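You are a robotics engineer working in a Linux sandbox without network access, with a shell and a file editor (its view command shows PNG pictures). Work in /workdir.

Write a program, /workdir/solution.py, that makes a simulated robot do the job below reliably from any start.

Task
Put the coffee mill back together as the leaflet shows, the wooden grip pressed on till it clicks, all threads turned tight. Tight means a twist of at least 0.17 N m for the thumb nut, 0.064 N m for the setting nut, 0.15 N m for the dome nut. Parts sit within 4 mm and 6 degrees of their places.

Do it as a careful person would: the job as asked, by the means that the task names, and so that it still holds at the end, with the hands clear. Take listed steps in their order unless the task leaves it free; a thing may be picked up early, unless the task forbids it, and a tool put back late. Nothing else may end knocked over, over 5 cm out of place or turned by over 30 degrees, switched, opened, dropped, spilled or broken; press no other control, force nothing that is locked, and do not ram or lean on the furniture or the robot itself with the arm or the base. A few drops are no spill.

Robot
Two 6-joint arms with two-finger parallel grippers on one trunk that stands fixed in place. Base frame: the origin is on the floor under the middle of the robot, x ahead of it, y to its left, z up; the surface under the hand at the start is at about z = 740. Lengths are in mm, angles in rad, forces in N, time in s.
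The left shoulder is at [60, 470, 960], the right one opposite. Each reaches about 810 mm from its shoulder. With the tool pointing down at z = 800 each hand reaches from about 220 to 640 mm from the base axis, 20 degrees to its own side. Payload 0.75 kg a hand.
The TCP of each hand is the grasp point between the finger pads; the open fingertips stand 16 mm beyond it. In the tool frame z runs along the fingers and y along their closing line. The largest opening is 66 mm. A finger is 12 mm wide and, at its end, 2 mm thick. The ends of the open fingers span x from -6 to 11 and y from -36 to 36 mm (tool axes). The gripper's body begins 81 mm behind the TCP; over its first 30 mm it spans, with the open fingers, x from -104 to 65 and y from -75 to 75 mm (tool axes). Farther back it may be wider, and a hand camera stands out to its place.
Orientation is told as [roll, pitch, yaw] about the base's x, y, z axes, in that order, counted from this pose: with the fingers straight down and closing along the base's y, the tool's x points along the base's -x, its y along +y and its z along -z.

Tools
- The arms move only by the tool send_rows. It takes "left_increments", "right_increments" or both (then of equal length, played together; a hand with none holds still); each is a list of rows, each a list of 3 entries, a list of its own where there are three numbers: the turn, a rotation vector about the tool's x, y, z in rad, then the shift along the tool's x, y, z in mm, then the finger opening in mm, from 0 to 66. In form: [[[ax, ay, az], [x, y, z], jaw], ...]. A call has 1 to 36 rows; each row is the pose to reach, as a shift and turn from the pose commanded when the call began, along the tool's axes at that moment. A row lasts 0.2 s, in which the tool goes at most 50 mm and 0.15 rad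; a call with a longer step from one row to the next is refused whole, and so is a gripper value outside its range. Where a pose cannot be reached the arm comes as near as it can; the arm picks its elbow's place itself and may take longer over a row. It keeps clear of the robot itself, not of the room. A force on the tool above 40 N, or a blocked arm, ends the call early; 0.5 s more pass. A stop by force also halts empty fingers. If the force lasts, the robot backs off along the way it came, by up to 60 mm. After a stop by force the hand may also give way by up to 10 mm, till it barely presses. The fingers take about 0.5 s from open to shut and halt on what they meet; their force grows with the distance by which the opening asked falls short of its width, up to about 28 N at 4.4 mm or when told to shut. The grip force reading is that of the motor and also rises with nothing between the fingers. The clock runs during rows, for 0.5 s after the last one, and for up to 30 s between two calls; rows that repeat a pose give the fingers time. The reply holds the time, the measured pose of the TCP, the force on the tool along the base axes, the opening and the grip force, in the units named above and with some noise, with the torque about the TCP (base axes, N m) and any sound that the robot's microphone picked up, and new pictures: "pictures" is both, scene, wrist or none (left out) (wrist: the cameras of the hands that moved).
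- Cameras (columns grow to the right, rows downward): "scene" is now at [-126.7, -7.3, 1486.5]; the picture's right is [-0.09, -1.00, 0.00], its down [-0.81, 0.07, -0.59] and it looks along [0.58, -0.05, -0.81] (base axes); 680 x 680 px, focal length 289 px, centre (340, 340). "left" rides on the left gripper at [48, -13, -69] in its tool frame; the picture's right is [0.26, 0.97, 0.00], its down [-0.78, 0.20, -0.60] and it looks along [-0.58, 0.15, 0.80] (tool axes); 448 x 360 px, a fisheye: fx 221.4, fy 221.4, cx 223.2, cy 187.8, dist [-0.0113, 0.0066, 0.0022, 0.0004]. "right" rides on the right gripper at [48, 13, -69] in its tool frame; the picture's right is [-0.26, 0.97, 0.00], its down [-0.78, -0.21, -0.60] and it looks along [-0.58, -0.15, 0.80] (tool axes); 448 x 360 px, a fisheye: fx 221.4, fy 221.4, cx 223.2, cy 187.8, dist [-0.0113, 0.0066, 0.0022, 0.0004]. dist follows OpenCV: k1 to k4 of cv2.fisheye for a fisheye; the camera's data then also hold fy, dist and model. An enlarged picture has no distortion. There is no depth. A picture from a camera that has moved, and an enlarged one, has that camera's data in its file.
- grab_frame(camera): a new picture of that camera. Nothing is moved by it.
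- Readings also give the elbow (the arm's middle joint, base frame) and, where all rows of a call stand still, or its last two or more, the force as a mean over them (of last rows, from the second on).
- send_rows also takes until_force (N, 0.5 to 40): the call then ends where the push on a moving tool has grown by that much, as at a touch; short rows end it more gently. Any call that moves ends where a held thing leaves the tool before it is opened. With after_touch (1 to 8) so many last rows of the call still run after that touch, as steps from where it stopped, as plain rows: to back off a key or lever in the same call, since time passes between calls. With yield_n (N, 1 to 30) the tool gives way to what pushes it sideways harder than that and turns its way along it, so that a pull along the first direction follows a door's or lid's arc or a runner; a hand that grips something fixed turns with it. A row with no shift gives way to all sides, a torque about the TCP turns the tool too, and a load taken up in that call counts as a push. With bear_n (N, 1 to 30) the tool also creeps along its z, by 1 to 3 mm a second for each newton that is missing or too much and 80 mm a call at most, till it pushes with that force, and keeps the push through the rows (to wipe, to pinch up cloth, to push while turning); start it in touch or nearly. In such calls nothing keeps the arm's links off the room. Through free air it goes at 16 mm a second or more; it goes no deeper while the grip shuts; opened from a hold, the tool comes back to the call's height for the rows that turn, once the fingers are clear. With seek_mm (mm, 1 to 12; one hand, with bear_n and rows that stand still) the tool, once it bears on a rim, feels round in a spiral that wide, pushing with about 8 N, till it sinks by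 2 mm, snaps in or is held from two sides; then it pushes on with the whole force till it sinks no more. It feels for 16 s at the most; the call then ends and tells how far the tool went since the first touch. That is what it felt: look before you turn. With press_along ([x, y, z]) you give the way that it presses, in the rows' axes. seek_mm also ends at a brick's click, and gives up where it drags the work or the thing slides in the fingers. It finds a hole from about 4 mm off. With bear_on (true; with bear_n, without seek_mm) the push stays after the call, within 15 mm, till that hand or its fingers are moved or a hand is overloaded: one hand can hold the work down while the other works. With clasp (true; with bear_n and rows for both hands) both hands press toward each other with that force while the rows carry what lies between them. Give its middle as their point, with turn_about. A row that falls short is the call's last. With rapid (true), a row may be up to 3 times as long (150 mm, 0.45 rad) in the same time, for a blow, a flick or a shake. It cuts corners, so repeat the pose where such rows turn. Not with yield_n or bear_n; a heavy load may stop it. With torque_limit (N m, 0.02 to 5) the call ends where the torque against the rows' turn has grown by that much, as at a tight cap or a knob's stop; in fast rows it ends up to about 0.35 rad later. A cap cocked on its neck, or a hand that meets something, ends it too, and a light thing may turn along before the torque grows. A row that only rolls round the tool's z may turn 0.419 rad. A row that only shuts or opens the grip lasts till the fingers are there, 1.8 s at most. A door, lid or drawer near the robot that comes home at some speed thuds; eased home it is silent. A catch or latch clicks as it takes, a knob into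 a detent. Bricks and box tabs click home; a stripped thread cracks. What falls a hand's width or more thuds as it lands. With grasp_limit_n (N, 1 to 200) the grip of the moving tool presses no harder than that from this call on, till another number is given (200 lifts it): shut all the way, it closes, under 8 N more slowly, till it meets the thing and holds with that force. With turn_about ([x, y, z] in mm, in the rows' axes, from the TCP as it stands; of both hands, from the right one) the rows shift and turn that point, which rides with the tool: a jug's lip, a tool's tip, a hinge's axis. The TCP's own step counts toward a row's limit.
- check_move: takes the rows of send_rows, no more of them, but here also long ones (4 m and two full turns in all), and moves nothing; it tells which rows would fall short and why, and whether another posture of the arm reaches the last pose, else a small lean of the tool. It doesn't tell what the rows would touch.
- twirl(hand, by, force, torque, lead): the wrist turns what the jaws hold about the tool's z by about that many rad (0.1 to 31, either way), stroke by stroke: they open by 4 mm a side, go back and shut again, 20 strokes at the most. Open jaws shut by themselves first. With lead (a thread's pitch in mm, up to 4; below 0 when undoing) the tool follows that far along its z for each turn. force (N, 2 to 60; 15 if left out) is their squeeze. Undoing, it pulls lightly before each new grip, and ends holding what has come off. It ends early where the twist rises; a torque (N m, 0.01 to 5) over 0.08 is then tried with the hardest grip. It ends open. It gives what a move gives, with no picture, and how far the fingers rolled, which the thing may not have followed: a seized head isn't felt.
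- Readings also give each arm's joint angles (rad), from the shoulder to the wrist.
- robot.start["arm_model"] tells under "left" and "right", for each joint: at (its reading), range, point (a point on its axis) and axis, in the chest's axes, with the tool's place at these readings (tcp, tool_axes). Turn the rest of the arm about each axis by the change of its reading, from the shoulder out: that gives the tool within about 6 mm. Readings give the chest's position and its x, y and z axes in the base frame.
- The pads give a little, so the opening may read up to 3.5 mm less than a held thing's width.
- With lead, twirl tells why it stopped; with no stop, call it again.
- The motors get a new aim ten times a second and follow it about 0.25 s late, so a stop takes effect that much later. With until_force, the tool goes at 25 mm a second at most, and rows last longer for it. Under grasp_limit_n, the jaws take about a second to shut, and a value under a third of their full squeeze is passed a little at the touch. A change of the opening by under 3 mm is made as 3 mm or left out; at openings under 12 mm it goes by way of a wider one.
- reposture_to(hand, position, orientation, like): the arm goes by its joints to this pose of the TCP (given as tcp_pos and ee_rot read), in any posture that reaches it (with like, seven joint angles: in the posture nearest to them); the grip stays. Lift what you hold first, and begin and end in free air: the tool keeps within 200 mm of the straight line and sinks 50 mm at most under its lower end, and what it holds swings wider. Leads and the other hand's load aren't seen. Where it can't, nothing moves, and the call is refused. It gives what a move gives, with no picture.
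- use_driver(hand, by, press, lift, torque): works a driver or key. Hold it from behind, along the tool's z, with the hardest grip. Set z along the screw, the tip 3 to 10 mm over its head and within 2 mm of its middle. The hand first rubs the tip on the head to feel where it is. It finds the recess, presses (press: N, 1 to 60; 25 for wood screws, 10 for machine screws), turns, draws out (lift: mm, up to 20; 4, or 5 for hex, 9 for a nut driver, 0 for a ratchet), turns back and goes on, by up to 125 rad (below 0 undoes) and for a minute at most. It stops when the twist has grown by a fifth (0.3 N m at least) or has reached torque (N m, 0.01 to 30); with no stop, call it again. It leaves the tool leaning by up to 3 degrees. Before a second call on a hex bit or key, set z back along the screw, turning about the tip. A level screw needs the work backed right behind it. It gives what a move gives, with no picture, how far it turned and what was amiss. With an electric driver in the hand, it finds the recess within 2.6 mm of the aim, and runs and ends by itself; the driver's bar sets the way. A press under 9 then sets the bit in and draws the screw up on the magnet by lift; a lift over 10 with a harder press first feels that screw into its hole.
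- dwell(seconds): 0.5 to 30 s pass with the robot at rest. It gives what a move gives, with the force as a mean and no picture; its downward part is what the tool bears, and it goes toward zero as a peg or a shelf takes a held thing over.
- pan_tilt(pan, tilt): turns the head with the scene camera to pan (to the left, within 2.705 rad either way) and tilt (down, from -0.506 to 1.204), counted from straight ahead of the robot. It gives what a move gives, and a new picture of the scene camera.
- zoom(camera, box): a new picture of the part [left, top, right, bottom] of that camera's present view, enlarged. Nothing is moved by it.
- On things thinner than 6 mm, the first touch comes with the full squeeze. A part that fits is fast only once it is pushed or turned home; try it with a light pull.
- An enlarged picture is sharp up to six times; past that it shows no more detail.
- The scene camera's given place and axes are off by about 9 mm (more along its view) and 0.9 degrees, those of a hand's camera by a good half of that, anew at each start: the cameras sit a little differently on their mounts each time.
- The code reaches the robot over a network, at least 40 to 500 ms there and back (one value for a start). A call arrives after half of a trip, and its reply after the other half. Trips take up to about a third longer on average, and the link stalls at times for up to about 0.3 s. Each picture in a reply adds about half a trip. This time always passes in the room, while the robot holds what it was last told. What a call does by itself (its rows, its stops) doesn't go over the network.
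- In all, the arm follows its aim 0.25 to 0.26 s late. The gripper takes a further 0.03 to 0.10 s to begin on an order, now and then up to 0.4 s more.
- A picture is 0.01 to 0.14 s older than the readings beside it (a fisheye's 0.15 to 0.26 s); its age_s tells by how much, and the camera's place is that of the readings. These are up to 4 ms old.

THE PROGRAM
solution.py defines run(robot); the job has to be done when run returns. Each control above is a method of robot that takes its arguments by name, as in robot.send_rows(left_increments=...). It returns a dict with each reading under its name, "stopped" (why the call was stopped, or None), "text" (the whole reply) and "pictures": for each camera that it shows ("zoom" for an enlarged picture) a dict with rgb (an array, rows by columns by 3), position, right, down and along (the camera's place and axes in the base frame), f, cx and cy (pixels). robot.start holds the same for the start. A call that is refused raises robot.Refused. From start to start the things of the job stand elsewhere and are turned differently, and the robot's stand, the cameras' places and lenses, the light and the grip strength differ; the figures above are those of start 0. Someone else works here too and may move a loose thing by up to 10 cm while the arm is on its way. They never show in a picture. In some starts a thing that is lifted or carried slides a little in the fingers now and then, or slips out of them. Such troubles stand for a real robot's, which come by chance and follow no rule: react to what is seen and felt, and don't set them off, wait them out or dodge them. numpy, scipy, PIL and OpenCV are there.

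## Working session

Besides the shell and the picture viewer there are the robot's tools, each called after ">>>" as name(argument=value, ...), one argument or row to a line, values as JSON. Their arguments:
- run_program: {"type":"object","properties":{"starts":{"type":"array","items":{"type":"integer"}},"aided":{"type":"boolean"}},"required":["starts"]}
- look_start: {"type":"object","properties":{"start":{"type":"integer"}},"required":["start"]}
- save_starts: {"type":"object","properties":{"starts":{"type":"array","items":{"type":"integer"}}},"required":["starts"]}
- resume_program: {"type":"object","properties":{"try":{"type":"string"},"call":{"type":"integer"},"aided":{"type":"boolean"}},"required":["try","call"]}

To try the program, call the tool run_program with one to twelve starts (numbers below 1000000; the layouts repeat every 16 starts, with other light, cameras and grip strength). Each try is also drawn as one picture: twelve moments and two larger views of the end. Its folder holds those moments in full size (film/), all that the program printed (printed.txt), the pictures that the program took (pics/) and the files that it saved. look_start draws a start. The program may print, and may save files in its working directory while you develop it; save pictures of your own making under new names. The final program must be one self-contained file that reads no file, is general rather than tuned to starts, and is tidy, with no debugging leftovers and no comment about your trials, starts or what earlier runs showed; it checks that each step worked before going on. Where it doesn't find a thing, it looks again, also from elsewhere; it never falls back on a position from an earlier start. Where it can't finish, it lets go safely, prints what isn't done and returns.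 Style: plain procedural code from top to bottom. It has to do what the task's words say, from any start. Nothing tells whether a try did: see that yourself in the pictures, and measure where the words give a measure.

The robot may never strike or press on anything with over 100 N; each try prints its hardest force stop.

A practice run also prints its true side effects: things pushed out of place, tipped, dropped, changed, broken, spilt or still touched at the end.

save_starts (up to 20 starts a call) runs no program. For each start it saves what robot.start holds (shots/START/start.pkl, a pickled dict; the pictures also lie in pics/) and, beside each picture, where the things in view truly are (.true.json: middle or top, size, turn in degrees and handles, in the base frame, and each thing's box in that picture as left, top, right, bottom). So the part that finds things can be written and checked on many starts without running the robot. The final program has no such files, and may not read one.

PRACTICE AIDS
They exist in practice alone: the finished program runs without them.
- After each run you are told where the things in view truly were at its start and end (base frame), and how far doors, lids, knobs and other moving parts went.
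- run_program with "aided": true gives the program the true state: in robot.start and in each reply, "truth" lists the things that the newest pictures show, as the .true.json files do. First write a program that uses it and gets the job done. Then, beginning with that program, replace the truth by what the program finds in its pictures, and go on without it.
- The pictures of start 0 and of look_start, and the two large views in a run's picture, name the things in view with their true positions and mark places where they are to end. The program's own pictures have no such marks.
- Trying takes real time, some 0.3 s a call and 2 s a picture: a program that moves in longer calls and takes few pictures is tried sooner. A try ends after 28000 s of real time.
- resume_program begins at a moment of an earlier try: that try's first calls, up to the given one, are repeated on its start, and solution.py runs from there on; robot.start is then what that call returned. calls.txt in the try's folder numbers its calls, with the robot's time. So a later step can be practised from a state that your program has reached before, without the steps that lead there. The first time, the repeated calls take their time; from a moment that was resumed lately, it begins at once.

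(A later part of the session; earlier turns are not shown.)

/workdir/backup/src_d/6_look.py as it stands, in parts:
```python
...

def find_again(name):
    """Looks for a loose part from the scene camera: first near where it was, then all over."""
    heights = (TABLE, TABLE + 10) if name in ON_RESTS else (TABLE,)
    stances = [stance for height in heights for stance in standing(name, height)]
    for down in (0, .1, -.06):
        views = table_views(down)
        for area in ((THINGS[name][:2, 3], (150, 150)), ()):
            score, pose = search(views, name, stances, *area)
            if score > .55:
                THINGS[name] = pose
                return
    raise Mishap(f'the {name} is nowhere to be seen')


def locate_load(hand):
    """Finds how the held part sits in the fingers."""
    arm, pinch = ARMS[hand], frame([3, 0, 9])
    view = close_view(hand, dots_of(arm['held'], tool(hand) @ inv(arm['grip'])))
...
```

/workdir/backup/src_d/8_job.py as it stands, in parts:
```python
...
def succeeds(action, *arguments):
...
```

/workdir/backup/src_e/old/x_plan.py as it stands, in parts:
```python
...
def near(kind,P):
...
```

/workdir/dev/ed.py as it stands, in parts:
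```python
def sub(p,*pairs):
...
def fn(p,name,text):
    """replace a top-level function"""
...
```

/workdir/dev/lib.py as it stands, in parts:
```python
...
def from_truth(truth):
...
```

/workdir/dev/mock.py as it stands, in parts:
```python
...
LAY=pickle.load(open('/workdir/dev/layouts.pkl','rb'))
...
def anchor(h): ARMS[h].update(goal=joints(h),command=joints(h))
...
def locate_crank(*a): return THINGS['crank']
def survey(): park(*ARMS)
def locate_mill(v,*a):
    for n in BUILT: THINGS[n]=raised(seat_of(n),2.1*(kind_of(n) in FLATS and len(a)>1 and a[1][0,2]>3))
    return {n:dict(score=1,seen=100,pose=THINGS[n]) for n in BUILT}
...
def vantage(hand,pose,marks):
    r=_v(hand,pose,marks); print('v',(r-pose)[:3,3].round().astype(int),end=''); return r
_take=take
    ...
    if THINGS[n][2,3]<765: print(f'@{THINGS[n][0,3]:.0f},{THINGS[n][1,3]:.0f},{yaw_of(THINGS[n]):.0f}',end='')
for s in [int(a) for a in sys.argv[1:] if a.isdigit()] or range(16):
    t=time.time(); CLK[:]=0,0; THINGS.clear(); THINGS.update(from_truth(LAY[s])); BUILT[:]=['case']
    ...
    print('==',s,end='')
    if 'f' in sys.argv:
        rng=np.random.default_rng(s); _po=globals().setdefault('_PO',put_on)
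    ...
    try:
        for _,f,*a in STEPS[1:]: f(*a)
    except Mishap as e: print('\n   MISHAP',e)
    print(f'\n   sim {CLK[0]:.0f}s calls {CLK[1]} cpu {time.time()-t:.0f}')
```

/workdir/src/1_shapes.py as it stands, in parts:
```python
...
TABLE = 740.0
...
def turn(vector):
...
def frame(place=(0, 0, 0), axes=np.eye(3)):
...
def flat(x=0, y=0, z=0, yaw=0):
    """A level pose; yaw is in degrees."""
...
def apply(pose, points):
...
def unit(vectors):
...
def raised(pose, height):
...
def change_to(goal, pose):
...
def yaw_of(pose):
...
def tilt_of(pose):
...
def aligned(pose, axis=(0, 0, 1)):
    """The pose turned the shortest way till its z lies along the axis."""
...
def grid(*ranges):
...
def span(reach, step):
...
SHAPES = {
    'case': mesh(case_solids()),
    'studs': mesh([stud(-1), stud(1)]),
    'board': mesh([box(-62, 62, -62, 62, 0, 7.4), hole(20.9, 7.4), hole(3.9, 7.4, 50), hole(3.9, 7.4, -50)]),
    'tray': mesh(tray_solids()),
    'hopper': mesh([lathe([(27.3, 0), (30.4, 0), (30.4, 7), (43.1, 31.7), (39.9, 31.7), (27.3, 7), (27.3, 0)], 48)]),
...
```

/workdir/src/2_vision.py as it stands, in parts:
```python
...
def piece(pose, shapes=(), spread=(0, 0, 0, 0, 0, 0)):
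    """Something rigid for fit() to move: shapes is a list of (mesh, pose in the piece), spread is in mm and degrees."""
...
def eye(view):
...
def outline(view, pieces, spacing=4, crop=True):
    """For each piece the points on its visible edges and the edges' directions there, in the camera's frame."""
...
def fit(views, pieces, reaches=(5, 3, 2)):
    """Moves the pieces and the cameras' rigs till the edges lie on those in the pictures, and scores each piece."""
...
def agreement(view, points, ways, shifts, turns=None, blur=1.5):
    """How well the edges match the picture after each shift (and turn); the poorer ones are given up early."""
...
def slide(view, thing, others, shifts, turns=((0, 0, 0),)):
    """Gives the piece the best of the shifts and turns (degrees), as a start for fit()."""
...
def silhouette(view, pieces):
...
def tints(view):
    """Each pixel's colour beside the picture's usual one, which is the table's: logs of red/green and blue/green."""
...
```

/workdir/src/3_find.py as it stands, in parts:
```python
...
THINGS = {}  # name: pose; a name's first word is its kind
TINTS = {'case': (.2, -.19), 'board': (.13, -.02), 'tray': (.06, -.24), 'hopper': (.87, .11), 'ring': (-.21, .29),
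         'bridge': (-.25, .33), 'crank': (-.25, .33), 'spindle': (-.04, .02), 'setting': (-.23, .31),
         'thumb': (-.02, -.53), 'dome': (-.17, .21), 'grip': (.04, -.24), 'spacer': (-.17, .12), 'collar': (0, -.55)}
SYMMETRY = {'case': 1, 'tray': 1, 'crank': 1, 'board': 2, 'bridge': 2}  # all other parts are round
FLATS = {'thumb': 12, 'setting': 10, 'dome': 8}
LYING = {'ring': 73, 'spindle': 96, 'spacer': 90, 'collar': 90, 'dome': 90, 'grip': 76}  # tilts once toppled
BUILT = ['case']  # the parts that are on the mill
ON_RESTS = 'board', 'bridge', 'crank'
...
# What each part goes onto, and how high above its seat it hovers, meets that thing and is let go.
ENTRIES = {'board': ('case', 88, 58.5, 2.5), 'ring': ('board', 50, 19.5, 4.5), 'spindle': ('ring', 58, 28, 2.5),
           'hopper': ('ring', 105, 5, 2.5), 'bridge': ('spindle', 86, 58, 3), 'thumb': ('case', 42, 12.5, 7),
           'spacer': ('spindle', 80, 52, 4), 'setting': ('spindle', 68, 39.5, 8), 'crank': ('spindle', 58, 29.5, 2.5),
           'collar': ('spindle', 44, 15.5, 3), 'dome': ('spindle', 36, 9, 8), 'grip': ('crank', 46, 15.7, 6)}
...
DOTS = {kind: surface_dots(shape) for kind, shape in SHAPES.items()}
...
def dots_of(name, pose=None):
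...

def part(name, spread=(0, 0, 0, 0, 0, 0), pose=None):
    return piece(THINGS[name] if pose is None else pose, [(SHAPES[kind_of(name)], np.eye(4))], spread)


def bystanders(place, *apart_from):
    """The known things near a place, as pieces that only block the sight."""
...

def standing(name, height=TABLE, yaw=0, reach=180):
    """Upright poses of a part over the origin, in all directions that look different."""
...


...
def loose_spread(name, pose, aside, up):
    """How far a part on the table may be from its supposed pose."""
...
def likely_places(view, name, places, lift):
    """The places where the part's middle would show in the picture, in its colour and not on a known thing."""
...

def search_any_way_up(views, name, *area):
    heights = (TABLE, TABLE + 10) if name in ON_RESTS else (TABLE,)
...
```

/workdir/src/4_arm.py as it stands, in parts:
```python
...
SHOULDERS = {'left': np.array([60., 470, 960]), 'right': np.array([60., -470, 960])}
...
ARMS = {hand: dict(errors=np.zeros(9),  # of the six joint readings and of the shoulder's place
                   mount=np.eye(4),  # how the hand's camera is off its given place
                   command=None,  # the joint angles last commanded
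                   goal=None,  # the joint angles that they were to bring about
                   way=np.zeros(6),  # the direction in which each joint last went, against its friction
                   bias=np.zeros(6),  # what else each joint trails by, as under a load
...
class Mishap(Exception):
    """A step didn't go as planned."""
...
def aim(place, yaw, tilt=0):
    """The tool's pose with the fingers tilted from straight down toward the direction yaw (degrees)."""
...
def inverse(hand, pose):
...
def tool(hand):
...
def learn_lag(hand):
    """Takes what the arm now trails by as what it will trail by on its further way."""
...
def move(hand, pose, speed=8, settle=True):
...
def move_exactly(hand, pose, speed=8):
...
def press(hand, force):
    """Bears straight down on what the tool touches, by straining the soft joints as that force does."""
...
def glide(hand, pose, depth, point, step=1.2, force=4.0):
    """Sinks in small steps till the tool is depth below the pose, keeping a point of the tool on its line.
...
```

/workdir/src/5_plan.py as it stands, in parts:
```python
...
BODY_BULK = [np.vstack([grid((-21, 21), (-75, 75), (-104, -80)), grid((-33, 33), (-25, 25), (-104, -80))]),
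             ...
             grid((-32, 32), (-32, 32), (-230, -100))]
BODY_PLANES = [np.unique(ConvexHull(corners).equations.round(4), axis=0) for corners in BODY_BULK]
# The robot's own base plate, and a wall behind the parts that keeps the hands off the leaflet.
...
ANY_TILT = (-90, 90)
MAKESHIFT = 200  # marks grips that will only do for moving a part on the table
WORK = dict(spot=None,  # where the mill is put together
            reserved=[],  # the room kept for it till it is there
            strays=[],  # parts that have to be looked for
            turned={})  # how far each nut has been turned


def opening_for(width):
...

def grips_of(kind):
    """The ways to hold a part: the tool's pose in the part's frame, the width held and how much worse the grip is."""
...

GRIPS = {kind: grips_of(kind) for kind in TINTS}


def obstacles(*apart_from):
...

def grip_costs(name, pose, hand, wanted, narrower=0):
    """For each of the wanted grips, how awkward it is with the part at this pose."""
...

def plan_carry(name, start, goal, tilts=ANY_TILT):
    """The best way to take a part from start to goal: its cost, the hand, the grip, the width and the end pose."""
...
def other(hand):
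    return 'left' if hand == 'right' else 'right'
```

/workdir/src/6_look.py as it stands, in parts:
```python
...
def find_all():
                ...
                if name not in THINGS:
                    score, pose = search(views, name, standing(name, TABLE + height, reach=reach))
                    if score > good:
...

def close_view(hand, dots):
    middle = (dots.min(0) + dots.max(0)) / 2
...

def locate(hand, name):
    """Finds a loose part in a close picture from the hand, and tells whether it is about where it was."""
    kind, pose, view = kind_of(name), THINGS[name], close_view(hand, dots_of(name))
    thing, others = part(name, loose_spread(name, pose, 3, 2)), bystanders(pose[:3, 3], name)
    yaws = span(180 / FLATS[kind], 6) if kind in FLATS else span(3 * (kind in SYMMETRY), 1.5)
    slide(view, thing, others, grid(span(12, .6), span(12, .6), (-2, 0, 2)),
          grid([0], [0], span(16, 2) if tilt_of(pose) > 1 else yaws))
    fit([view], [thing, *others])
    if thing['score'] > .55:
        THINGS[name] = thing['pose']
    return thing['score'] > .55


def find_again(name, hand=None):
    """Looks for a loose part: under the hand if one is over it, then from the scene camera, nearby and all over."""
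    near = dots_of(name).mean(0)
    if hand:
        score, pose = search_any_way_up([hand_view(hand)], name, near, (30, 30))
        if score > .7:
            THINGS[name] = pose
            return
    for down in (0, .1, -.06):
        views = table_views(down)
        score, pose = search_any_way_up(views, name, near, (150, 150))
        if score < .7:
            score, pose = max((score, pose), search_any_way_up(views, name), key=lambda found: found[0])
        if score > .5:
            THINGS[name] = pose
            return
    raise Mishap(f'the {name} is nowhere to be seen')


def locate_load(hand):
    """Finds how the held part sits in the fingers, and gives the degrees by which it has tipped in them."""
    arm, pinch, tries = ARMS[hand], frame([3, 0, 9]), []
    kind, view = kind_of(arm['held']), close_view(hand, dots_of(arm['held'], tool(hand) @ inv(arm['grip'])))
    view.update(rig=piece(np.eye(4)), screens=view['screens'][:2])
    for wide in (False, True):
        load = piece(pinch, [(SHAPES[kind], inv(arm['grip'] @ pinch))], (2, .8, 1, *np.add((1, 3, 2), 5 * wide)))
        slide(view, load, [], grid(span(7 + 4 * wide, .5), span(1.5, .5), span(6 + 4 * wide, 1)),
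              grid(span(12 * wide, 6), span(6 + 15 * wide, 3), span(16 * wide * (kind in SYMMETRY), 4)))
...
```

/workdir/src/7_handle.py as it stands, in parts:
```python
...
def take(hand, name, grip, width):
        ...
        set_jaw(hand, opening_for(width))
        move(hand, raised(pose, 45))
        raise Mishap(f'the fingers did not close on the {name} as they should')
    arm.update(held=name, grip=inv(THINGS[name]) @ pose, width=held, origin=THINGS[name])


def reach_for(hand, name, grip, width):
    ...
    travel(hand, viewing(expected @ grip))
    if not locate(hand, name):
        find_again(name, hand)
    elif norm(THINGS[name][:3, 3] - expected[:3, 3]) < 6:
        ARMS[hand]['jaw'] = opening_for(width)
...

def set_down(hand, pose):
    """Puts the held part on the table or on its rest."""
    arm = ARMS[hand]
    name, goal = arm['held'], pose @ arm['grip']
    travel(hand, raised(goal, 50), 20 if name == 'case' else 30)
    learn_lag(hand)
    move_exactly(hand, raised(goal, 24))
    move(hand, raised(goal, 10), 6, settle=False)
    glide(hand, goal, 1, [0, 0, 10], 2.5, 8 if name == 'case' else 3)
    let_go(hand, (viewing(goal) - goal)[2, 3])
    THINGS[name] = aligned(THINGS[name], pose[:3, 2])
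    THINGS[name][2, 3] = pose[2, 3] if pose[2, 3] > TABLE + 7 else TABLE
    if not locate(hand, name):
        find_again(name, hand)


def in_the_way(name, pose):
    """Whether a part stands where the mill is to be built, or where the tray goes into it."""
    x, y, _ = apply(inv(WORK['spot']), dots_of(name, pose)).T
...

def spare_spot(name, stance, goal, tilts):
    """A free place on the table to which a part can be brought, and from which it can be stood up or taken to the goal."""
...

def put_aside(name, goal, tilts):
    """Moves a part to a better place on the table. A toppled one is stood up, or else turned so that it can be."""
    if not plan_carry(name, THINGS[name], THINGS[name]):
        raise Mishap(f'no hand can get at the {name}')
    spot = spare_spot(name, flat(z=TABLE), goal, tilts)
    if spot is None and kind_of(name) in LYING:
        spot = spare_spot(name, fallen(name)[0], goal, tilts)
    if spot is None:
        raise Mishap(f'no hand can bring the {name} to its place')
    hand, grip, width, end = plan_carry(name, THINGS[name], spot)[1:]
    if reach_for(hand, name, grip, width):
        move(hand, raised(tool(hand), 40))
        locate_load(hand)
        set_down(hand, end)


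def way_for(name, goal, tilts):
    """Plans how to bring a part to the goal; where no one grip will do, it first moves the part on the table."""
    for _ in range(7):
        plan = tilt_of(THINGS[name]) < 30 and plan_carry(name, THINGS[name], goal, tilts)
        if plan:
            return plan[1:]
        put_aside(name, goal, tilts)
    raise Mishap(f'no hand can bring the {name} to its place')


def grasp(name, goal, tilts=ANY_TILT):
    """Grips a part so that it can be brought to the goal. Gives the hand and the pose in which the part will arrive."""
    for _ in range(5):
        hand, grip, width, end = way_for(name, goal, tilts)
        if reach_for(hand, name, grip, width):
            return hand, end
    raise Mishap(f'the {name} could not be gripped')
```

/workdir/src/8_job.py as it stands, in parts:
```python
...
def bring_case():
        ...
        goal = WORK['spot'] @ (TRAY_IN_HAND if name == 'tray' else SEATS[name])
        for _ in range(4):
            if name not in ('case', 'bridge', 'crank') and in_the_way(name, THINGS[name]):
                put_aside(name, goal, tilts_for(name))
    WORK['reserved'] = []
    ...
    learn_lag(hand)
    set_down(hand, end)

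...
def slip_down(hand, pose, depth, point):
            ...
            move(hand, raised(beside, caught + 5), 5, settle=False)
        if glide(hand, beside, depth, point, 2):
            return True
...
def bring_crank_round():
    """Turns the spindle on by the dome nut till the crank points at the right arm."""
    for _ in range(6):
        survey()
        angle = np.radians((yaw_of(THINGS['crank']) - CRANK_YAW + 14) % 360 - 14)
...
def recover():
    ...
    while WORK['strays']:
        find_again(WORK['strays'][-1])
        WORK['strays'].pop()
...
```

```bash
cd /workdir && cat > /tmp/e.py <<'E'
exec(open('/workdir/dev/ed.py').read())
# ---- find
sub('3_find.py',
"""SYMMETRY = {'case': 1, 'tray': 1, 'crank': 1, 'board': 2, 'bridge': 2}  # all other parts are round""",
"""SYMMETRY = {'case': 1, 'tray': 1, 'crank': 1, 'board': 2, 'bridge': 2, 'rest': 2}  # all other parts are round""",
"""LYING = {'ring': 73, 'spindle': 96, 'spacer': 90, 'collar': 90, 'dome': 90, 'grip': 76}  # tilts once toppled
""",
"""ROLLS = {'case': (), 'board': (), 'rest': (), 'tray': (90, -90, 180), 'ring': (73, 180), 'spindle': (96,),
         'hopper': (68, 180), 'bridge': (90,), 'thumb': (90, 180), 'spacer': (90,), 'setting': (90,), 'collar': (90,),
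         'crank': (90, -90, 180), 'dome': (90, 132), 'grip': (77, 180)}  # by which a fallen part may lie rolled over
""",
"""def part(name, spread""",
"""def middle_of(name, pose=None):
    return dots_of(name, pose).mean(0)


def part(name, spread""")
fn('3_find.py','standing','''
def grounded(name, axes):
    """The pose with these axes in which a part touches the table, with its middle over the origin."""
    dots = dots_of(name, frame(axes=axes))
    return frame([*-dots.mean(0)[:2], TABLE - dots[:, 2].min() + DOTS[kind_of(name)][:, 2].min()], axes)


def stance(name, roll=0):
    """How a part lies when it is rolled over by some degrees: about its long side, or onto one of its flats."""
    kind = kind_of(name)
    onto_flat = turn([0, 0, np.pi / FLATS[kind] if kind in FLATS else 0])
    return grounded(name, turn(np.radians([roll, 0, 0] if kind == 'tray' else [0, roll, 0])) @ onto_flat)
''')
fn('3_find.py','fallen','''
def directions(name, roll=0, reach=180):
    """The yaws at which a part in a stance looks different."""
    kind = kind_of(name)
    if kind in SYMMETRY:
        return span(min(reach, 180 / SYMMETRY[kind]), 4)
    return span(180 * bool(roll % 180), 4 if kind == 'spindle' else 10)


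def stances(name, roll=0, height=0, reach=180):
    return [flat(0, 0, height, yaw) @ stance(name, roll) for yaw in directions(name, roll, reach)]
''')
fn('3_find.py','search','''
def search(views, name, poses, around=(465, -80), reach=(260, 480), decoys=()):
    """Looks for a part in any of the poses all over an area. Gives a score from 0 to 1 and the best pose."""
    kind = kind_of(name)
    step = 3 if np.ptp(DOTS[kind][:, 0]) > 60 else 2
    area = grid(around[0] + span(reach[0], step), around[1] + span(reach[1], step), [0])
    for decoy in decoys:
        area = area[norm(area[:, :2] - decoy[:2], axis=1) > 18]
    hits = []
    for view in views:
        places = likely_places(view, name, area, middle_of(name, poses[0]))
        middle = places[len(places) // 2:][:1].sum(0) if len(places) < 2 else np.median(places, 0)
        for pose in poses if len(places) else ():
            trial = part(name, (1, 1, 0, 0, 0, 0), frame(middle) @ pose)
            scores = agreement(view, *outline(dict(view, screens=()), [trial], 3, False)[0],
                               (places - middle) @ eye(view)[:3, :3])
            for _ in range(3):
                best = scores.argmax()
                hits.append((scores[best], frame(places[best]) @ pose, view))
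                scores[norm(places - places[best], axis=1) < 6] = -1
    results = [(0, None)]
    for _, pose, view in sorted(hits, key=lambda hit: -hit[0])[:5]:
        trial = part(name, loose_spread(name, pose, 3, 0), pose)
        fit([view], [trial, *bystanders(pose[:3, 3], name)], (3, 2))
        inside = tints(view)[cv2.erode(silhouette(view, [trial]), None) > 0]
        taken = any(norm(middle_of(other) - middle_of(name, trial['pose'])) < 10 for other in SEATS
                    if other != name and other in THINGS)
        if len(inside) and not taken:
            results.append((trial['score'] - max(0, norm(np.median(inside, 0) - TINTS[kind]) - .1), trial['pose']))
    return max(results, key=lambda result: result[0])
'''.replace("""        middle = places[len(places) // 2:][:1].sum(0) if len(places) < 2 else np.median(places, 0)
        for pose in poses if len(places) else ():
""","""        for pose in poses if len(places) else ():
            middle = places.mean(0)
""".replace("places.mean(0)","np.median(places[::7], 0)")))
fn('3_find.py','search_any_way_up','''
def search_any_way_up(views, name, *area, decoys):
    ways = [(0, 0), (0, 10)] + [(roll, 0) for roll in ROLLS[kind_of(name)]]
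    return max((search(views, name, stances(name, *way), *area, decoys=decoys) for way in ways),
               key=lambda found: found[0])


def match(view, name, pose, shifts, turns):
    """Fits a loose part to a close picture, from the best of some shifts and of some turns about its middle."""
    within = frame(-middle_of(name, pose)) @ pose
    rough = piece(pose @ inv(within), [(SHAPES[kind_of(name)], within)], (1, 1, 1, 1, 1, 1))
    slide(view, rough, [], shifts, turns)
    pose = rough['pose'] @ within
    thing = part(name, loose_spread(name, pose, 3, 2), pose)
    fit([view], [thing, *bystanders(pose[:3, 3], name)])
    return thing


def evidence(thing):
    """By how many the points of a piece's outline that met an edge outnumber those that met none."""
    return (2 * thing['score'] - 1) * thing['seen']


def match_any_way_up(view, name):
    """Fits a part that may have toppled, and may lie or lean on something else."""
    x, y, _ = middle_of(name)
    shifts = grid(span(20, .8), span(20, .8), (-1, 4, 9))
    level = sorted((match(view, name, flat(x, y) @ stance(name, roll), shifts, grid([0], [0], directions(name, roll)))
                    for roll in (0, *ROLLS[kind_of(name)])), key=evidence)
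    leaning = []
    for thing in level[-2:]:
        sight = unit(middle_of(name, thing['pose']) - eye(view)[:3, 3])
        shifts = grid(span(7, .8), span(7, .8), span(9, 3)) @ [(1, 0, 0), (0, 1, 0), sight]
        leaning.append(match(view, name, thing['pose'], shifts, grid(span(24, 6), span(24, 6), span(8, 4))))
    leaning = max(leaning, key=evidence)
    return leaning if evidence(leaning) > 1.12 * evidence(level[-1]) else level[-1]
''')
# ---- plan
sub('5_plan.py',
"""MAKESHIFT = 200  # marks grips that will only do for moving a part on the table
""","""MAKESHIFT = 200  # the cost of a grip that will only do for moving a part on the table
CRAMPED = 2000  # the cost of a grip for which the fingers have to nudge something aside
""",
"""            strays=[],  # parts that have to be looked for
""","""            strays=[],  # parts that have to be looked for
            missed=[],  # poses in which the fingers failed to grip
""",
"""BODY_PLANES = [np""","""BODY_CORNERS = np.vstack(BODY_BULK)
BODY_PLANES = [np""",
"""GRIPS = {kind: grips_of(kind) for kind in TINTS}
""","""# Grips come in families, whose members differ only by a turn that the part's shape doesn't show.
GRIPS = {kind: [([flat(yaw=yaw) @ grip for yaw in all_round({**SYMMETRY, **FLATS}.get(kind, 24))], width, worse)
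                for grip, width, worse in proper_grips(kind) + makeshift_grips(kind)] for kind in TINTS}
""")
fn('5_plan.py','grips_of','''
def proper_grips(kind):
    """The ways to hold a part: the tool's pose in the part's frame, the width held and how much worse the grip is."""
    if kind == 'hopper':  # by its sloping wall
        wall = frame([0, -37.5, 24], turn([np.radians(27), 0, 0]))
        return [(wall @ aim([0, 0, 0], yaw, tilt) @ frame([-2, 0, -8]), 3, abs(tilt))
                for yaw in (0, 180) for tilt in (0, -20, 20)]
    spots = {  # x, y, height of the fingertips, directions of the tool, width
        'case': [(-52.9, y, z, (90, -90), 8) for y in (-12, 0, 12) for z in (66, 71)]
        + [(x, -49.7, z, (0,), 14.3) for x in (-12, 0) for z in (66, 71)],
        'board': [(41.2, 0, 1.5, (90, -90), 41.6), (0, 41.2, 1.5, (0, 180), 41.6)],
        'tray': [(-26, 0, 14, (0, 180), 56.8)],
        'ring': [(0, 0, 17, (0,), 52)],
        'spindle': [(0, 0, 82, (0,), 8)],
        'bridge': [(0, 0, -3, (90,), 18)],
        'thumb': [(0, 0, 2.5, (15,), 24.1)],
        'spacer': [(0, 0, 2.5, (0,), 16)],
        'setting': [(0, 0, 2, (0,), 32.3)],
        'crank': [(0, 0, 2, (78, 90, 102, -78, -90, -102), 19.2)],
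        'collar': [(0, 0, 2, (0,), 18)],
        'dome': [(0, 0, 2, (22.5,), 23.3)],
        'grip': [(0, 0, 19, (0,), 28)]}[kind]
    grips = []
    for x, y, low, yaws, width in spots:
        for tilt in (0, 12, 24, 35, 43, 50, 56, -12, -24, -35, -43, -50):
            height = low + 5 * np.cos(np.radians(tilt)) + 8.5 * abs(np.sin(np.radians(tilt)))
            pads = frame([-3 * np.sign(tilt) or -2 * (kind != 'dome'), 0, -11])
            worse = max(tilt, -1.3 * tilt) + min(abs(x), abs(y))
            grips += [(aim([x, y, height], yaw, tilt) @ pads, width, worse) for yaw in yaws]
    return grips


def makeshift_grips(kind):
    """Ways to hold a part from any side, for when it has fallen or is hemmed in."""
    if kind == 'board':
        return [(flat(yaw=askew) @ grip, width + .7, worse + MAKESHIFT)
                for grip, width, worse in proper_grips(kind) for askew in (-9, 9)]
    spots = {  # the place between the pads, the stance in which the closing line is level, its direction, the width
        'case': [((52.9, 0, 75), 0, 90, 8), ((0, 49.7, 75), 0, 0, 14.3)],
        'tray': [((0, 0, 18), 0, 0, 56.8)] + [((5, y, 24), 0, 0, 3.8) for y in (-26.5, 26.5)]
        + [((5, y, 15.6), 90, 0, 31.3) for y in (-23, 23)],
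        'ring': [((0, 0, 22), 0, 0, 52), ((0, 0, 9), 0, 0, 40.2)],
        'spindle': [((0, 0, 42), 0, 0, 8)],
        'hopper': [((0, 28.8, 3), 0, 0, 3), ((0, 0, 2), 0, 0, 60.8)],
        'bridge': [((0, y, 2.9), roll, 90, width) for y in span(40, 20) for roll, width in ((0, 18), (90, 5.8))],
        'thumb': [((0, 0, 8), 0, 0, 24.1)],
        'spacer': [((0, 0, 6), 0, 0, 16)],
        'setting': [((0, 0, 5), 0, 18, 32.3)],
        'crank': [((0, 0, 7), 0, 90, 19.2), ((0, 0, 6.9), 90, 90, 13.8)]
        + [((0, y, 2.6), roll, 90, width) for y in (-30, -52) for roll, width in ((0, 10.8), (90, 5.3))],
        'collar': [((0, 0, 4), 0, 0, 18)],
        'dome': [((0, 0, 6), 0, 0, 23.3)],
        'grip': [((0, 0, 27), 0, 0, 28), ((0, 0, 9), 0, 0, 17.8)]}[kind]
    return [(frame(place, stance(kind, roll)[:3, :3].T) @ aim([0, 0, 0], yaw + about, tilt) @ frame([-2, 0, -11]),
             width, MAKESHIFT + norm(place - DOTS[kind].mean(0)))
            for place, roll, yaw, width in spots for about in (0, 180)[:1 + any(place[:2]) or 1 + (kind in SYMMETRY)]
            for tilt in all_round(36)]
'''.replace("(0, 180)[:1 + any(place[:2]) or 1 + (kind in SYMMETRY)]\n            for tilt in all_round(36)]","all_round(1 + (kind in (*SYMMETRY, 'hopper')))\n            for tilt in all_round(36)]"))
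fn('5_plan.py','grip_costs','''
def holds(name, pose, wanted, leaving=False):
    """For each wanted hand and family of grips that can hold a part in a pose: the least cost and its grip."""
    kind, dots, own = kind_of(name), obstacles(name), dots_of(name, pose)
    dots = dots[norm(dots[:, :2] - pose[:2, 3], axis=1) < 230]
    rise = ENTRIES[kind][1] + 8 if own[:, 2].min() > TABLE + 50 else 60
    best = {}
    for hand, family in wanted:
        grips, width, _ = GRIPS[kind][family]
        for grip in grips:
            there, opening = pose @ grip, opening_for(width)
            headroom = (BODY_CORNERS @ there[2, :3]).min() + there[2, 3] - TABLE
            if headroom < 1.5 or sunk(there, opening) > 6 + 8 * leaving:
                continue
            cost = strain(hand, there, rise) + 100 * abs(there[2, 1]) + 10 * sunk(there, opening)
            if cost >= best.get((hand, family), [np.inf])[0]:
                continue
            body, fingers = np.min([gaps(raised(there, up), opening - 6 * leaving, dots) for up in (0, 30)], 0)
            own_body, own_fingers = np.min([gaps(raised(there, up), opening, own) for up in (0, 8)], 0)
            room = min(body, fingers + 2, 2 * own_body, headroom)
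            cost += (200 / room if room > 1.5 else CRAMPED + 100 * (1.5 - room)) + 60 * (own_fingers < .8)
            cost += 300 * sum(norm(change_to(there, miss) * [1, 1, 1, 40, 40, 40]) < 14 for miss in WORK['missed'])
            if min(body, 2 * own_body) > 1.5 and own_fingers > -.5 and cost < best.get((hand, family), [np.inf])[0]:
                best[hand, family] = cost, grip
    return best


def any_hold(name):
    return [(hand, family) for hand in ARMS for family in range(len(GRIPS[kind_of(name)]))]


def final_holds(name, goal, tilts):
    """The proper grips with which a part can be left at its goal, with the tool's tilt within limits."""
    families = [family for family, (grips, _, worse) in enumerate(GRIPS[kind_of(name)]) if worse < MAKESHIFT
                and tilts[0] - 3 < -np.degrees(np.arcsin((goal @ grips[0])[2, 0])) < tilts[1] + 3]
    return holds(name, goal, [(hand, family) for hand in ARMS for family in families], True)
''')
fn('5_plan.py','plan_carry','''
def best_carry(name, taking, leaving, goal):
    """The best of the holds that do for both taking and leaving: cost, hand, grip, width and the part's end pose."""
    plans = [(np.inf,)]
    for hand, family in sorted(taking.keys() & leaving.keys()):
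        (cost, grip), (more, last_grip) = taking[hand, family], leaving[hand, family]
        _, width, worse = GRIPS[kind_of(name)][family]
        plans.append((cost + more + worse, hand, grip, width, goal @ last_grip @ inv(grip)))
    return min(plans, key=lambda plan: plan[0])
''')
sub('5_plan.py','''    return 'left' if hand == 'right' else 'right'
''','''    return 'left' if hand == 'right' else 'right'


def hover_over(place, height):
    """Brings an open hand to a height over a place, or higher if there is no room, and gives that hand."""
    dots, ways = obstacles()[::2], [(np.inf, None, None)]
    for more, yaw, tilt in grid((0, 40, 80, 130), all_round(12), (0, 24, 43)):
        pose = aim(place, yaw, tilt) @ frame([0, 0, -height - more])
        if min(gaps(pose, 66, dots)) > 18:
            ways += [(strain(hand, pose) + tilt + 2 * more, hand, pose) for hand in ARMS]
    _, hand, pose = min(ways, key=lambda way: way[0])
    if hand:
        park(other(hand))
        ARMS[hand]['jaw'] = 66
        travel(hand, pose)
    return hand
''')
# ---- look
sub('6_look.py',"standing(name, TABLE + height, reach=reach)","stances(name, 0, height, reach)")
fn('6_look.py','close_view','''
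def close_view(hand, dots, margin=14):
    middle = (dots.min(0) + dots.max(0)) / 2
    return hand_view(hand, middle, norm(dots - middle, axis=1).max() + margin)
''')
fn('6_look.py','locate','''
def locate(hand, name):
    """Finds a loose part in a close picture from the hand, and tells whether it is about where it was."""
    kind, pose = kind_of(name), THINGS[name]
    yaws = span(180 / FLATS[kind], 6) if kind in FLATS else span(3 * (kind in SYMMETRY), 1.5)
    thing = match(close_view(hand, dots_of(name)), name, pose, grid(span(12, .6), span(12, .6), (-2, 0, 2)),
                  grid([0], [0], span(16, 2) if tilt_of(pose) > 1 else yaws))
    there = thing['score'] > (.45 if norm(thing['pose'][:3, 3] - pose[:3, 3]) < 4 else .55)
    if there:
        THINGS[name] = thing['pose']
    return there


def examine(name):
    """Looks closely at how a part lies, and at the things right beside it. Tells whether the part is there."""
    hand = hover_over([*middle_of(name)[:2], dots_of(name)[:, 2].max()], 50)

    def recognise(key):
        thing = match_any_way_up(close_view(hand, dots_of(key), 26), key)
        if evidence(thing) > 10:
            THINGS[key] = thing['pose']
        return evidence(thing) > 10

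    if not hand or not recognise(name):
        return False
    own = cKDTree(dots_of(name))
    for key in THINGS:
        if key not in (name, *BUILT) and own.query(dots_of(key))[0].min() < 20:
            recognise(key)
    return True


def outlooks(near):
    """Pictures of the table, set by set: from the scene camera, and from a hand over the places hidden from that."""
    yield table_views()
    for number, (x, y) in enumerate([near[:2], (410, 0), (260, -190), (260, 190), (450, -440), (450, 400)]):
        if number == 2:
            yield table_views(.1)
        hand = hover_over([x, y, TABLE], 170)
        if hand:
            yield [hand_view(hand, [x, y, TABLE], 150)]
''')
fn('6_look.py','find_again','''
def find_again(name):
    """Looks for a part that has left its place: first near that, then all over the table."""
    last, decoys = THINGS[name], []
    for views in outlooks(middle_of(name)):
        for area in ((middle_of(name, last), (150, 150)), (), ()):
            score, pose = search_any_way_up(views, name, *area, decoys=decoys)
            if score > .45:
                THINGS[name] = pose
                if examine(name):
                    return
                THINGS[name] = last
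                decoys.append(middle_of(name, pose))
            elif not area:
                break
    raise Mishap(f'the {name} is nowhere to be seen')
''')
# ---- handle
sub('7_handle.py',"""        move(hand, raised(pose, 45))
        raise""","""        move(hand, raised(pose, 45))
        WORK['missed'].append(pose)
        WORK['strays'].append(name)
        raise""",
"""    if not locate(hand, name):
        find_again(name, hand)
    elif norm""","""    if not locate(hand, name):
        find_again(name)
    elif norm""")
fn('7_handle.py','set_down','''
def set_down(hand, pose):
    """Puts the held part on the table or on its rest, and looks how it has come to lie."""
    arm = ARMS[hand]
    name, goal = arm['held'], pose @ arm['grip']
    goal = raised(goal, sunk(goal, opening_for(arm['width'])))
    travel(hand, raised(goal, 50), 20 if name == 'case' else 30)
    learn_lag(hand)
    move_exactly(hand, raised(goal, 24))
    move(hand, raised(goal, 10), 6, settle=False)
    glide(hand, goal, 1, [0, 0, 10], 2.5, 8 if name == 'case' else 3)
    let_go(hand, (viewing(goal) - goal)[2, 3])
    THINGS[name] = aligned(THINGS[name], pose[:3, 2])
    THINGS[name][2, 3] = pose[2, 3] if pose[2, 3] > TABLE + 7 else TABLE
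    stayed_upright = max(tilt_of(pose), tilt_of(arm['origin'])) < 1
    if not (stayed_upright and locate(hand, name) or examine(name)):
        find_again(name)
''')
fn('7_handle.py','spare_spot','''
def free_spots(name, pose, goal, room):
    """Places on the table for a part in a stance, with room round it; those that make the least detour come first."""
    others, footprint = cKDTree(obstacles(name)[:, :2]), DOTS[kind_of(name)][::len(DOTS[kind_of(name)]) // 150 + 1]
    upright = tilt_of(pose) < 1
    yaws, step = all_round(1 if upright and kind_of(name) not in SYMMETRY else 12), 20 if upright else 40
    spots = grid(range(260, 601, step), span(280, step), yaws)
    detours = sum(weight * norm(spots[:, :2] - middle_of(name, end)[:2], axis=1)
                  + (tilt_of(THINGS[name]) < 30) * ((spots[:, 2] - yaw_of(end) + 180) % 360 - 180) ** 2 / 50
                  for end, weight in ((THINGS[name], 1), (goal, 1.5)))
    for x, y, yaw in spots[np.argsort(detours)]:
        spot = flat(x, y, 0, yaw) @ pose
        dots = apply(spot, footprint)[:, :2]
        if (norm([x, y] - WORK['spot'][:2, 3]) > 135 + room and dots[:, 1].max() < 335 - room
                and others.query(dots, distance_upper_bound=room)[0].min() > room and not in_the_way(name, spot)):
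            yield spot


def plan_aside(name, taking, pose, goal, onward):
    """Plans how to bring a part into a stance at a free spot; onward gives the cost of going on from a spot."""
    for room in (45, 25, 12):
        plans = []
        for _, spot in zip(range(80), free_spots(name, pose, goal, room)):
            cost, *plan = best_carry(name, taking, holds(name, spot, taking, True), spot)
            more = onward(spot) if plan else np.inf
            if more < CRAMPED:
                plans.append((cost + more, plan))
            if len(plans) == (4 if tilt_of(pose) < 1 and kind_of(name) not in SYMMETRY else 12):
                break
        if plans:
            return min(plans, key=lambda entry: entry[0])[1]
''')
fn('7_handle.py','put_aside','''
def put_aside(name, goal, tilts):
    """Moves a part to a spot from which it can be brought to the goal.

    A toppled part is stood up there, or else turned so that it can be, or else tipped as far as the arm allows.
    """
    taking, placing = holds(name, THINGS[name], any_hold(name)), final_holds(name, goal, tilts)
    if not taking:
        raise Mishap(f'no hand can get at the {name}')

    def to_goal(spot):
        return best_carry(name, holds(name, spot, placing), placing, goal)[0]

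    def to_upright(spot):
        upright, lying = flat(*spot[:2, 3], TABLE), holds(name, spot, any_hold(name))
        return best_carry(name, lying, holds(name, upright, lying, True), upright)[0]

    tilt, choices = tilt_of(THINGS[name]), [(stance(name), to_goal)]
    if 60 < tilt < 110 and kind_of(name) not in SYMMETRY:
        choices.append((stance(name, tilt), to_upright))
    for lean in (0, 45, 65, 88, 110, 135):
        for way in all_round(4 if lean and kind_of(name) in SYMMETRY else 1) if lean < max(1, tilt - 30) else ():
            axes = turn([0, np.radians(lean), 0]) @ turn([0, 0, np.radians(way)]) @ stance(name)[:3, :3]
            choices.append((grounded(name, axes), lambda spot: 0))
    choices.append((grounded(name, THINGS[name][:3, :3]), lambda spot: 0))
    plan = next(filter(None, (plan_aside(name, taking, pose, goal, onward) for pose, onward in choices)), None)
    if not plan:
        raise Mishap(f'no hand can bring the {name} to its place')
    hand, grip, width, end = plan
    if reach_for(hand, name, grip, width):
        move(hand, raised(tool(hand), 40))
        locate_load(hand)
        set_down(hand, end)
''')
fn('7_handle.py','way_for','''
def way_for(name, goal, tilts):
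    """Plans how to bring a part to the goal; where no one grip will do, it first moves the part on the table."""
    for _ in range(9):
        placing = final_holds(name, goal, tilts)
        cost, *plan = best_carry(name, holds(name, THINGS[name], placing), placing, goal)
        if cost < CRAMPED and tilt_of(THINGS[name]) < 30:
            return plan
        put_aside(name, goal, tilts)
    raise Mishap(f'no hand can bring the {name} to its place')
''')
sub('3_find.py',"'ring': ('board', 50, 19.5, 4.5)","'ring': ('board', 50, 19.5, 7)")
sub('8_job.py',"        if glide(hand, beside, depth, point, 2):","        if glide(hand, beside, depth, point, 2) or tool(hand)[2, 3] < pose[2, 3] - depth + 1.5:",
"    for _ in range(4):\n        if succeeds(step","    for _ in range(6):\n        if succeeds(step")
E
python3 /tmp/e.py && ./mk.py && cat > dev/mock2.py <<'E'
"""Recovery planning test: mock2.py seed kinds..."""
import sys; A=sys.argv[1:]; sys.argv[1:]=[]
src=open('/workdir/dev/mock.py').read(); exec(src[:src.index('for s in [int(a)')])
def settle(name):
    P=THINGS[name]; k=kind_of(name); d=-P[2,:3]
    sh=SHAPES[k]; V=sh['corners']; a,b,c=V[sh['faces'].T]; vol=np.einsum('ij,ij->i',a,np.cross(b,c)); com=(vol[:,None]*(a+b+c)/4).sum(0)/vol.sum()
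    for i in range(600):
        v=(V-com)[((V-com)@d).argmax()]; d=unit(d-.005*unit(v-d*(v@d)))
    R=(0,*ROLLS[k]); r=min(R,key=lambda r: abs(d[2]+stance(name,r)[2,2]) if k not in ('crank','tray') else norm(d+stance(name,r)[2,:3]))
    Q=max((flat(*middle_of(name)[:2],0,y)@stance(name,r) for y in all_round(72)),key=lambda Q: np.trace(Q[:3,:3].T@P[:3,:3]) if k in SYMMETRY else Q[:3,2]@P[:3,2])
    THINGS[name]=Q; print(f'[{tilt_of(P):.0f}->{r}]',end='',flush=True); return True
examine=settle
for s in [int(a) for a in A if a.isdigit()]:
  rng=np.random.default_rng(s)
  for name in [a for a in A if not a.isdigit()] or list(SEATS)[2:]:
    if name=='thumb 2': continue
    for roll in ROLLS[name]:
        t=time.process_time(); THINGS.clear(); THINGS.update(from_truth(LAY[s%16])); 
        for i,n in enumerate(n for n in SEATS if n not in THINGS): THINGS[n]=flat(330+50*i,-430,TABLE)
        THINGS['rest'] = THINGS['board'] @ flat(z=-10); THINGS['rest 2'] = THINGS['bridge'] @ flat(-27, 0, -10)
        WORK['spot']=THINGS['case']=flat(262,0,TABLE,94); BUILT[:]=list(SEATS)[:list(SEATS).index(name)]
        for n in BUILT: THINGS[n]=seat_of(n,CRANK_YAW if n=='crank' else None)
        for h in ARMS: Q[h]=inverse(h,aim([340,390*np.sign(SHOULDERS[h][1]),1020],0)); anchor(h); ARMS[h].update(held=None,jaw=66)
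        tr=cKDTree(obstacles(name))
        while True:
            P=flat(*middle_of(name)[:2]+rng.uniform(-60,60,2),0,rng.uniform(0,360))@stance(name,roll)
            if tr.query(dots_of(name,P))[0].min()>4 and dots_of(name,P)[:,0].max()<728: break
        THINGS[name]=P; print(f'{name}{roll} {P[0,3]:.0f},{P[1,3]:.0f}:',end='')
        goal=THINGS['case']@TRAY_IN_HAND if name=='tray' else raised(seat_of(name),ENTRIES[name][3])
        try: way_for(name,goal,tilts_for(name)); print(' OK',end='')
        except Mishap as e: print(' MISHAP',e,end='')
        print(f' cpu {time.process_time()-t:.0f}',flush=True)
E
cd dev; export OMP_NUM_THREADS=1 OPENBLAS_NUM_THREADS=1; (timeout 500 python3 -u mock2.py 0 thumb spacer setting crank collar dome grip > /tmp/m1.txt 2>&1 &) ; timeout 500 python3 -u mock2.py 1 tray ring spindle hopper bridge > /tmp/m2.txt 2>&1; cat /tmp/m1.txt /tmp/m2.txt | sed -E 's/ [a-z]+:([lr]):/ \1/g' | cut -c1-260
```

```text
2154 lines
thumb90 394,40: laz15/t-34>az-120/t50@440,60,-75[0->0] OK cpu 2
thumb180 327,107: laz-1/t-40>az-120/t52@464,86,-32[88->90] raz-120/t-34>az-270/t50@460,80,135[0->0] OK cpu 4
spacer90 542,220: laz-164/t-40>az-165/t50@380,140,-165[0->0] OK cpu 4
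setting90 626,309: laz1/t10>az30/t10@416,118,120[90->90] laz30/t-38>az-162/t50@380,140,-126[0->0] OK cpu 5
crank90 418,-157: raz-187/t0>az30/t-0@430,-21,120[45->0] OK cpu 2
crank-90 266,-83: raz-242/t20>az30/t14@494,55,-60[45->0] OK cpu 3
crank180 419,-122: raz41/t-20>az90/t85[65->0] OK cpu 3
collar90 461,-354: raz-205/t-40>az-195/t50@400,-200,165[0->0] OK cpu 3
dome90 563,-243: raz-81/t-40>az-225/t50@460,-160,158[0->0] OK cpu 0
dome132 539,-331: raz-49/t-32>az-210/t55@385,-203,-180[45->0] OK cpu 1
grip77 676,-370: raz-56/t42>az45/t-35@360,-200,-135[0->0] OK cpu 4
grip180 679,-377: raz-39/t50>az0/t-42@400,-200,-91[88->77] raz0/t42>az45/t-35@360,-200,-135[0->0] OK cpu 8
tray90 493,-15: laz-28/t30>az-60/t21@575,-10,120[45->0] laz-240/t-40>az90/t-40@560,-6,90 OK cpu 3
tray-90 481,24: raz18/t50>az-210/t-27[45->0] raz60/t50>az-0/t50@526,-20,180 laz-0/t40>az-90/t40@440,14,90 OK cpu 7
tray180 421,50: raz-71/t-40>az-270/t75[65->0] OK cpu 4
ring73 536,-249: raz-215/t-23>az75/t50@460,20,75[0->0] OK cpu 5
ring180 495,-226: raz60/t50>az30/t-42@392,-273,123[88->73] raz40/t24>az30/t-43@380,-280,180[0->0] OK cpu 9
spindle96 581,-101: raz-167/t-39>az-30/t56@500,-80,-45[0->0] OK cpu 3
hopper68 606,-255: raz-11/t22>az60/t22[68->68] laz-89/t64>az-135/t0@520,-20,30[0->0] OK cpu 18
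hopper180 681,-203: raz-195/t-50>az-270/t65[65->68] raz90/t32>az60/t32[68->68] laz-89/t64>az-135/t0@520,-20,30[0->0] OK cpu 26
bridge90 450,-175: raz19/t10>az-270/t7@499,-40,-0[45->0] OK cpu 2
```

```bash
cd /workdir/dev; export OMP_NUM_THREADS=1 OPENBLAS_NUM_THREADS=1; python3 - <<'E'
s=open('mock.py').read()
a=s.index("    if 'f' in sys.argv:"); b=s.index("    try:\n        for _,f,*a in STEPS")
s=s[:a]+s[b:]
s=s.replace("def survey(): park(*ARMS)","def survey(*a): park(*ARMS)\ndef press(*a): pass\ndef bring_crank_round(): THINGS['crank']=seat_of('crank',CRANK_YAW)\ndef run_down(*a): pass\ndef tighten(*a): pass\nSTEPS[:]=[(t,globals()[f.__name__],*a) for t,f,*a in STEPS]")
s=s.replace("THINGS[n]=raised(seat_of(n),","THINGS[n]=raised(seat_of(n,yaw_of(THINGS[n]) if n=='crank' else None),")
s=s.replace("print('v',(r-pose)[:3,3].round().astype(int),end=''); ","")
open('mock.py','w').write(s)
E
(timeout 550 python3 -u mock.py 0 1 2 3 4 5 6 7 > /tmp/m1.txt 2>&1 &) ; timeout 550 python3 -u mock.py 8 9 10 11 12 13 14 15 > /tmp/m2.txt 2>&1; sleep 15; cat /tmp/m1.txt /tmp/m2.txt | sed -E 's/az-?[0-9]+\///g; s/ ([a-z]{3})[a-z]*( 2)?:/ \1/g; s/t-0/t0/g; s/>t-?[0-9]+//g; s/:t//g' | grep -v "^   sim" | cut -c1-300; grep sim /tmp/m1.txt | head -2
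```

```text
== 0 thul0@340,240,75 casr35@262,48,94 boal35 trar35@265,-2,94 rinr0 spir12 hopr0 brir12 thul0 thul0 spal0 setl0 crar-12 colr12 domr24@460,40,68 doml0 grir0
== 1 tral0@317,215,60 casr43@262,0,94 boal50@560,-19,60 boar24 trar43@265,-50,94 rinr0 spir0 hopr0 brir0 thul0 thul0 spal0 setl12 crar0 colr0 domr0 grir12
== 2 thul12@300,180,-15 tral-12@417,195,60 casr35@262,-0,94 boal24 trar43@265,-50,94 rinr12 spir0 hopr0 brir0 thul0 thul0 spal12 setl0 crar-12 colr0 domr0 grir0
== 3 casr50@262,0,94 boal43 tral0@440,74,90 trar35@265,-50,94 rinr12 spir0 hopr0 brir0 thul0 thul0 spal0 setl0 crar-12 colr0 domr0 grir0
== 4 casr43@262,-0,94 boal50 tral0@420,94,90 trar35@265,-50,94 rinr12 spir0 hopr0 brir0 thul0 thul0 spal0 setl24 crar0 colr0 domr0 grir35
== 5 casr43@262,-0,94 boal43 tral0@457,75,60 trar35@265,-50,94 rinr12 spir0 hopr0 brir0 thul0 thul12 spal24 setl0 crar0 colr0 domr0 grir0
== 6 casr50@262,-0,94 boal43 trar35@265,-50,94 rinr0 spir0 hopr0 brir0 thul0 thul0 spal0 setl12 crar-12 colr0 domr0 grir24
== 7 trar0@474,-60,-0 casr43@262,-0,94 boal-35@420,221,-120 boal0 trar35@265,-50,94 rinr0 spir12 hopr0 brir0 thul0 thul0 spal24 setl12 crar-12 colr0 domr0 grir35
== 8 casr24@262,0,94 boal35 tral0@474,57,30 trar35@265,-50,94 rinr-12 spir12 hopr0 brir0 thul0 thul0 spal0 setl12 crar-12 colr0 domr0 grir0
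== 9 thul0@340,200,-165 casr50@262,16,94 boal35 tral12@474,20,-0 trar35@265,-34,94 rinr12 spir0 hopr0 brir0 thul0 thul0 spal0 setl0 crar-12 colr0 domr0 grir0
== 10 tral0@317,215,60 casr43@262,-0,94 boal43 trar43@265,-50,94 rinr0 spir0 hopr0 brir0 thul0 thul0 spal0 setl0 crar-12 colr0 domr0 grir24
== 11 colr0@380,-280,-15 casr35@262,-0,94 boal43 tral12@440,34,90 trar35@265,-50,94 rinr0 spir12 hopr0 brir0 thul0 thul0 spal0 setl12 crar-12 colr0 domr0 grir12
== 12 tral-12@440,54,90 casr43@262,-0,94 boal50 trar35@265,-50,94 rinr12 spir0 hopr0 brir0 thul12 thul0 spal12 setl0 crar-12 colr0 domr0 grir12
== 13 casr24@262,0,94 boal-43@280,240,-90 boal0 tral12@474,57,30 trar35@265,-50,94 rinr-12 spir0 hopr0 brir0 thul0 thul0 spal12 setl0 crar-12 colr0 domr0 grir12
== 14 casr50@262,-0,94 boal43 trar35@265,-50,94 rinr12 spir0 hopr0 brir0 thul12 thul0 spal0 setl0 crar-12 colr0 domr0 grir35
== 15 thul0@320,180,105 colr0@440,-100,30 casr35@262,-0,94 boal35@560,99,30 boal12 tral12@474,57,30 trar35@265,-50,94 rinr-12 spir0 hopr0 brir0 thul0 thul0 spal0 setl0 crar-12 colr0 domr0 grir35
   sim 1275s calls 604 cpu 21
   sim 1267s calls 603 cpu 16
```

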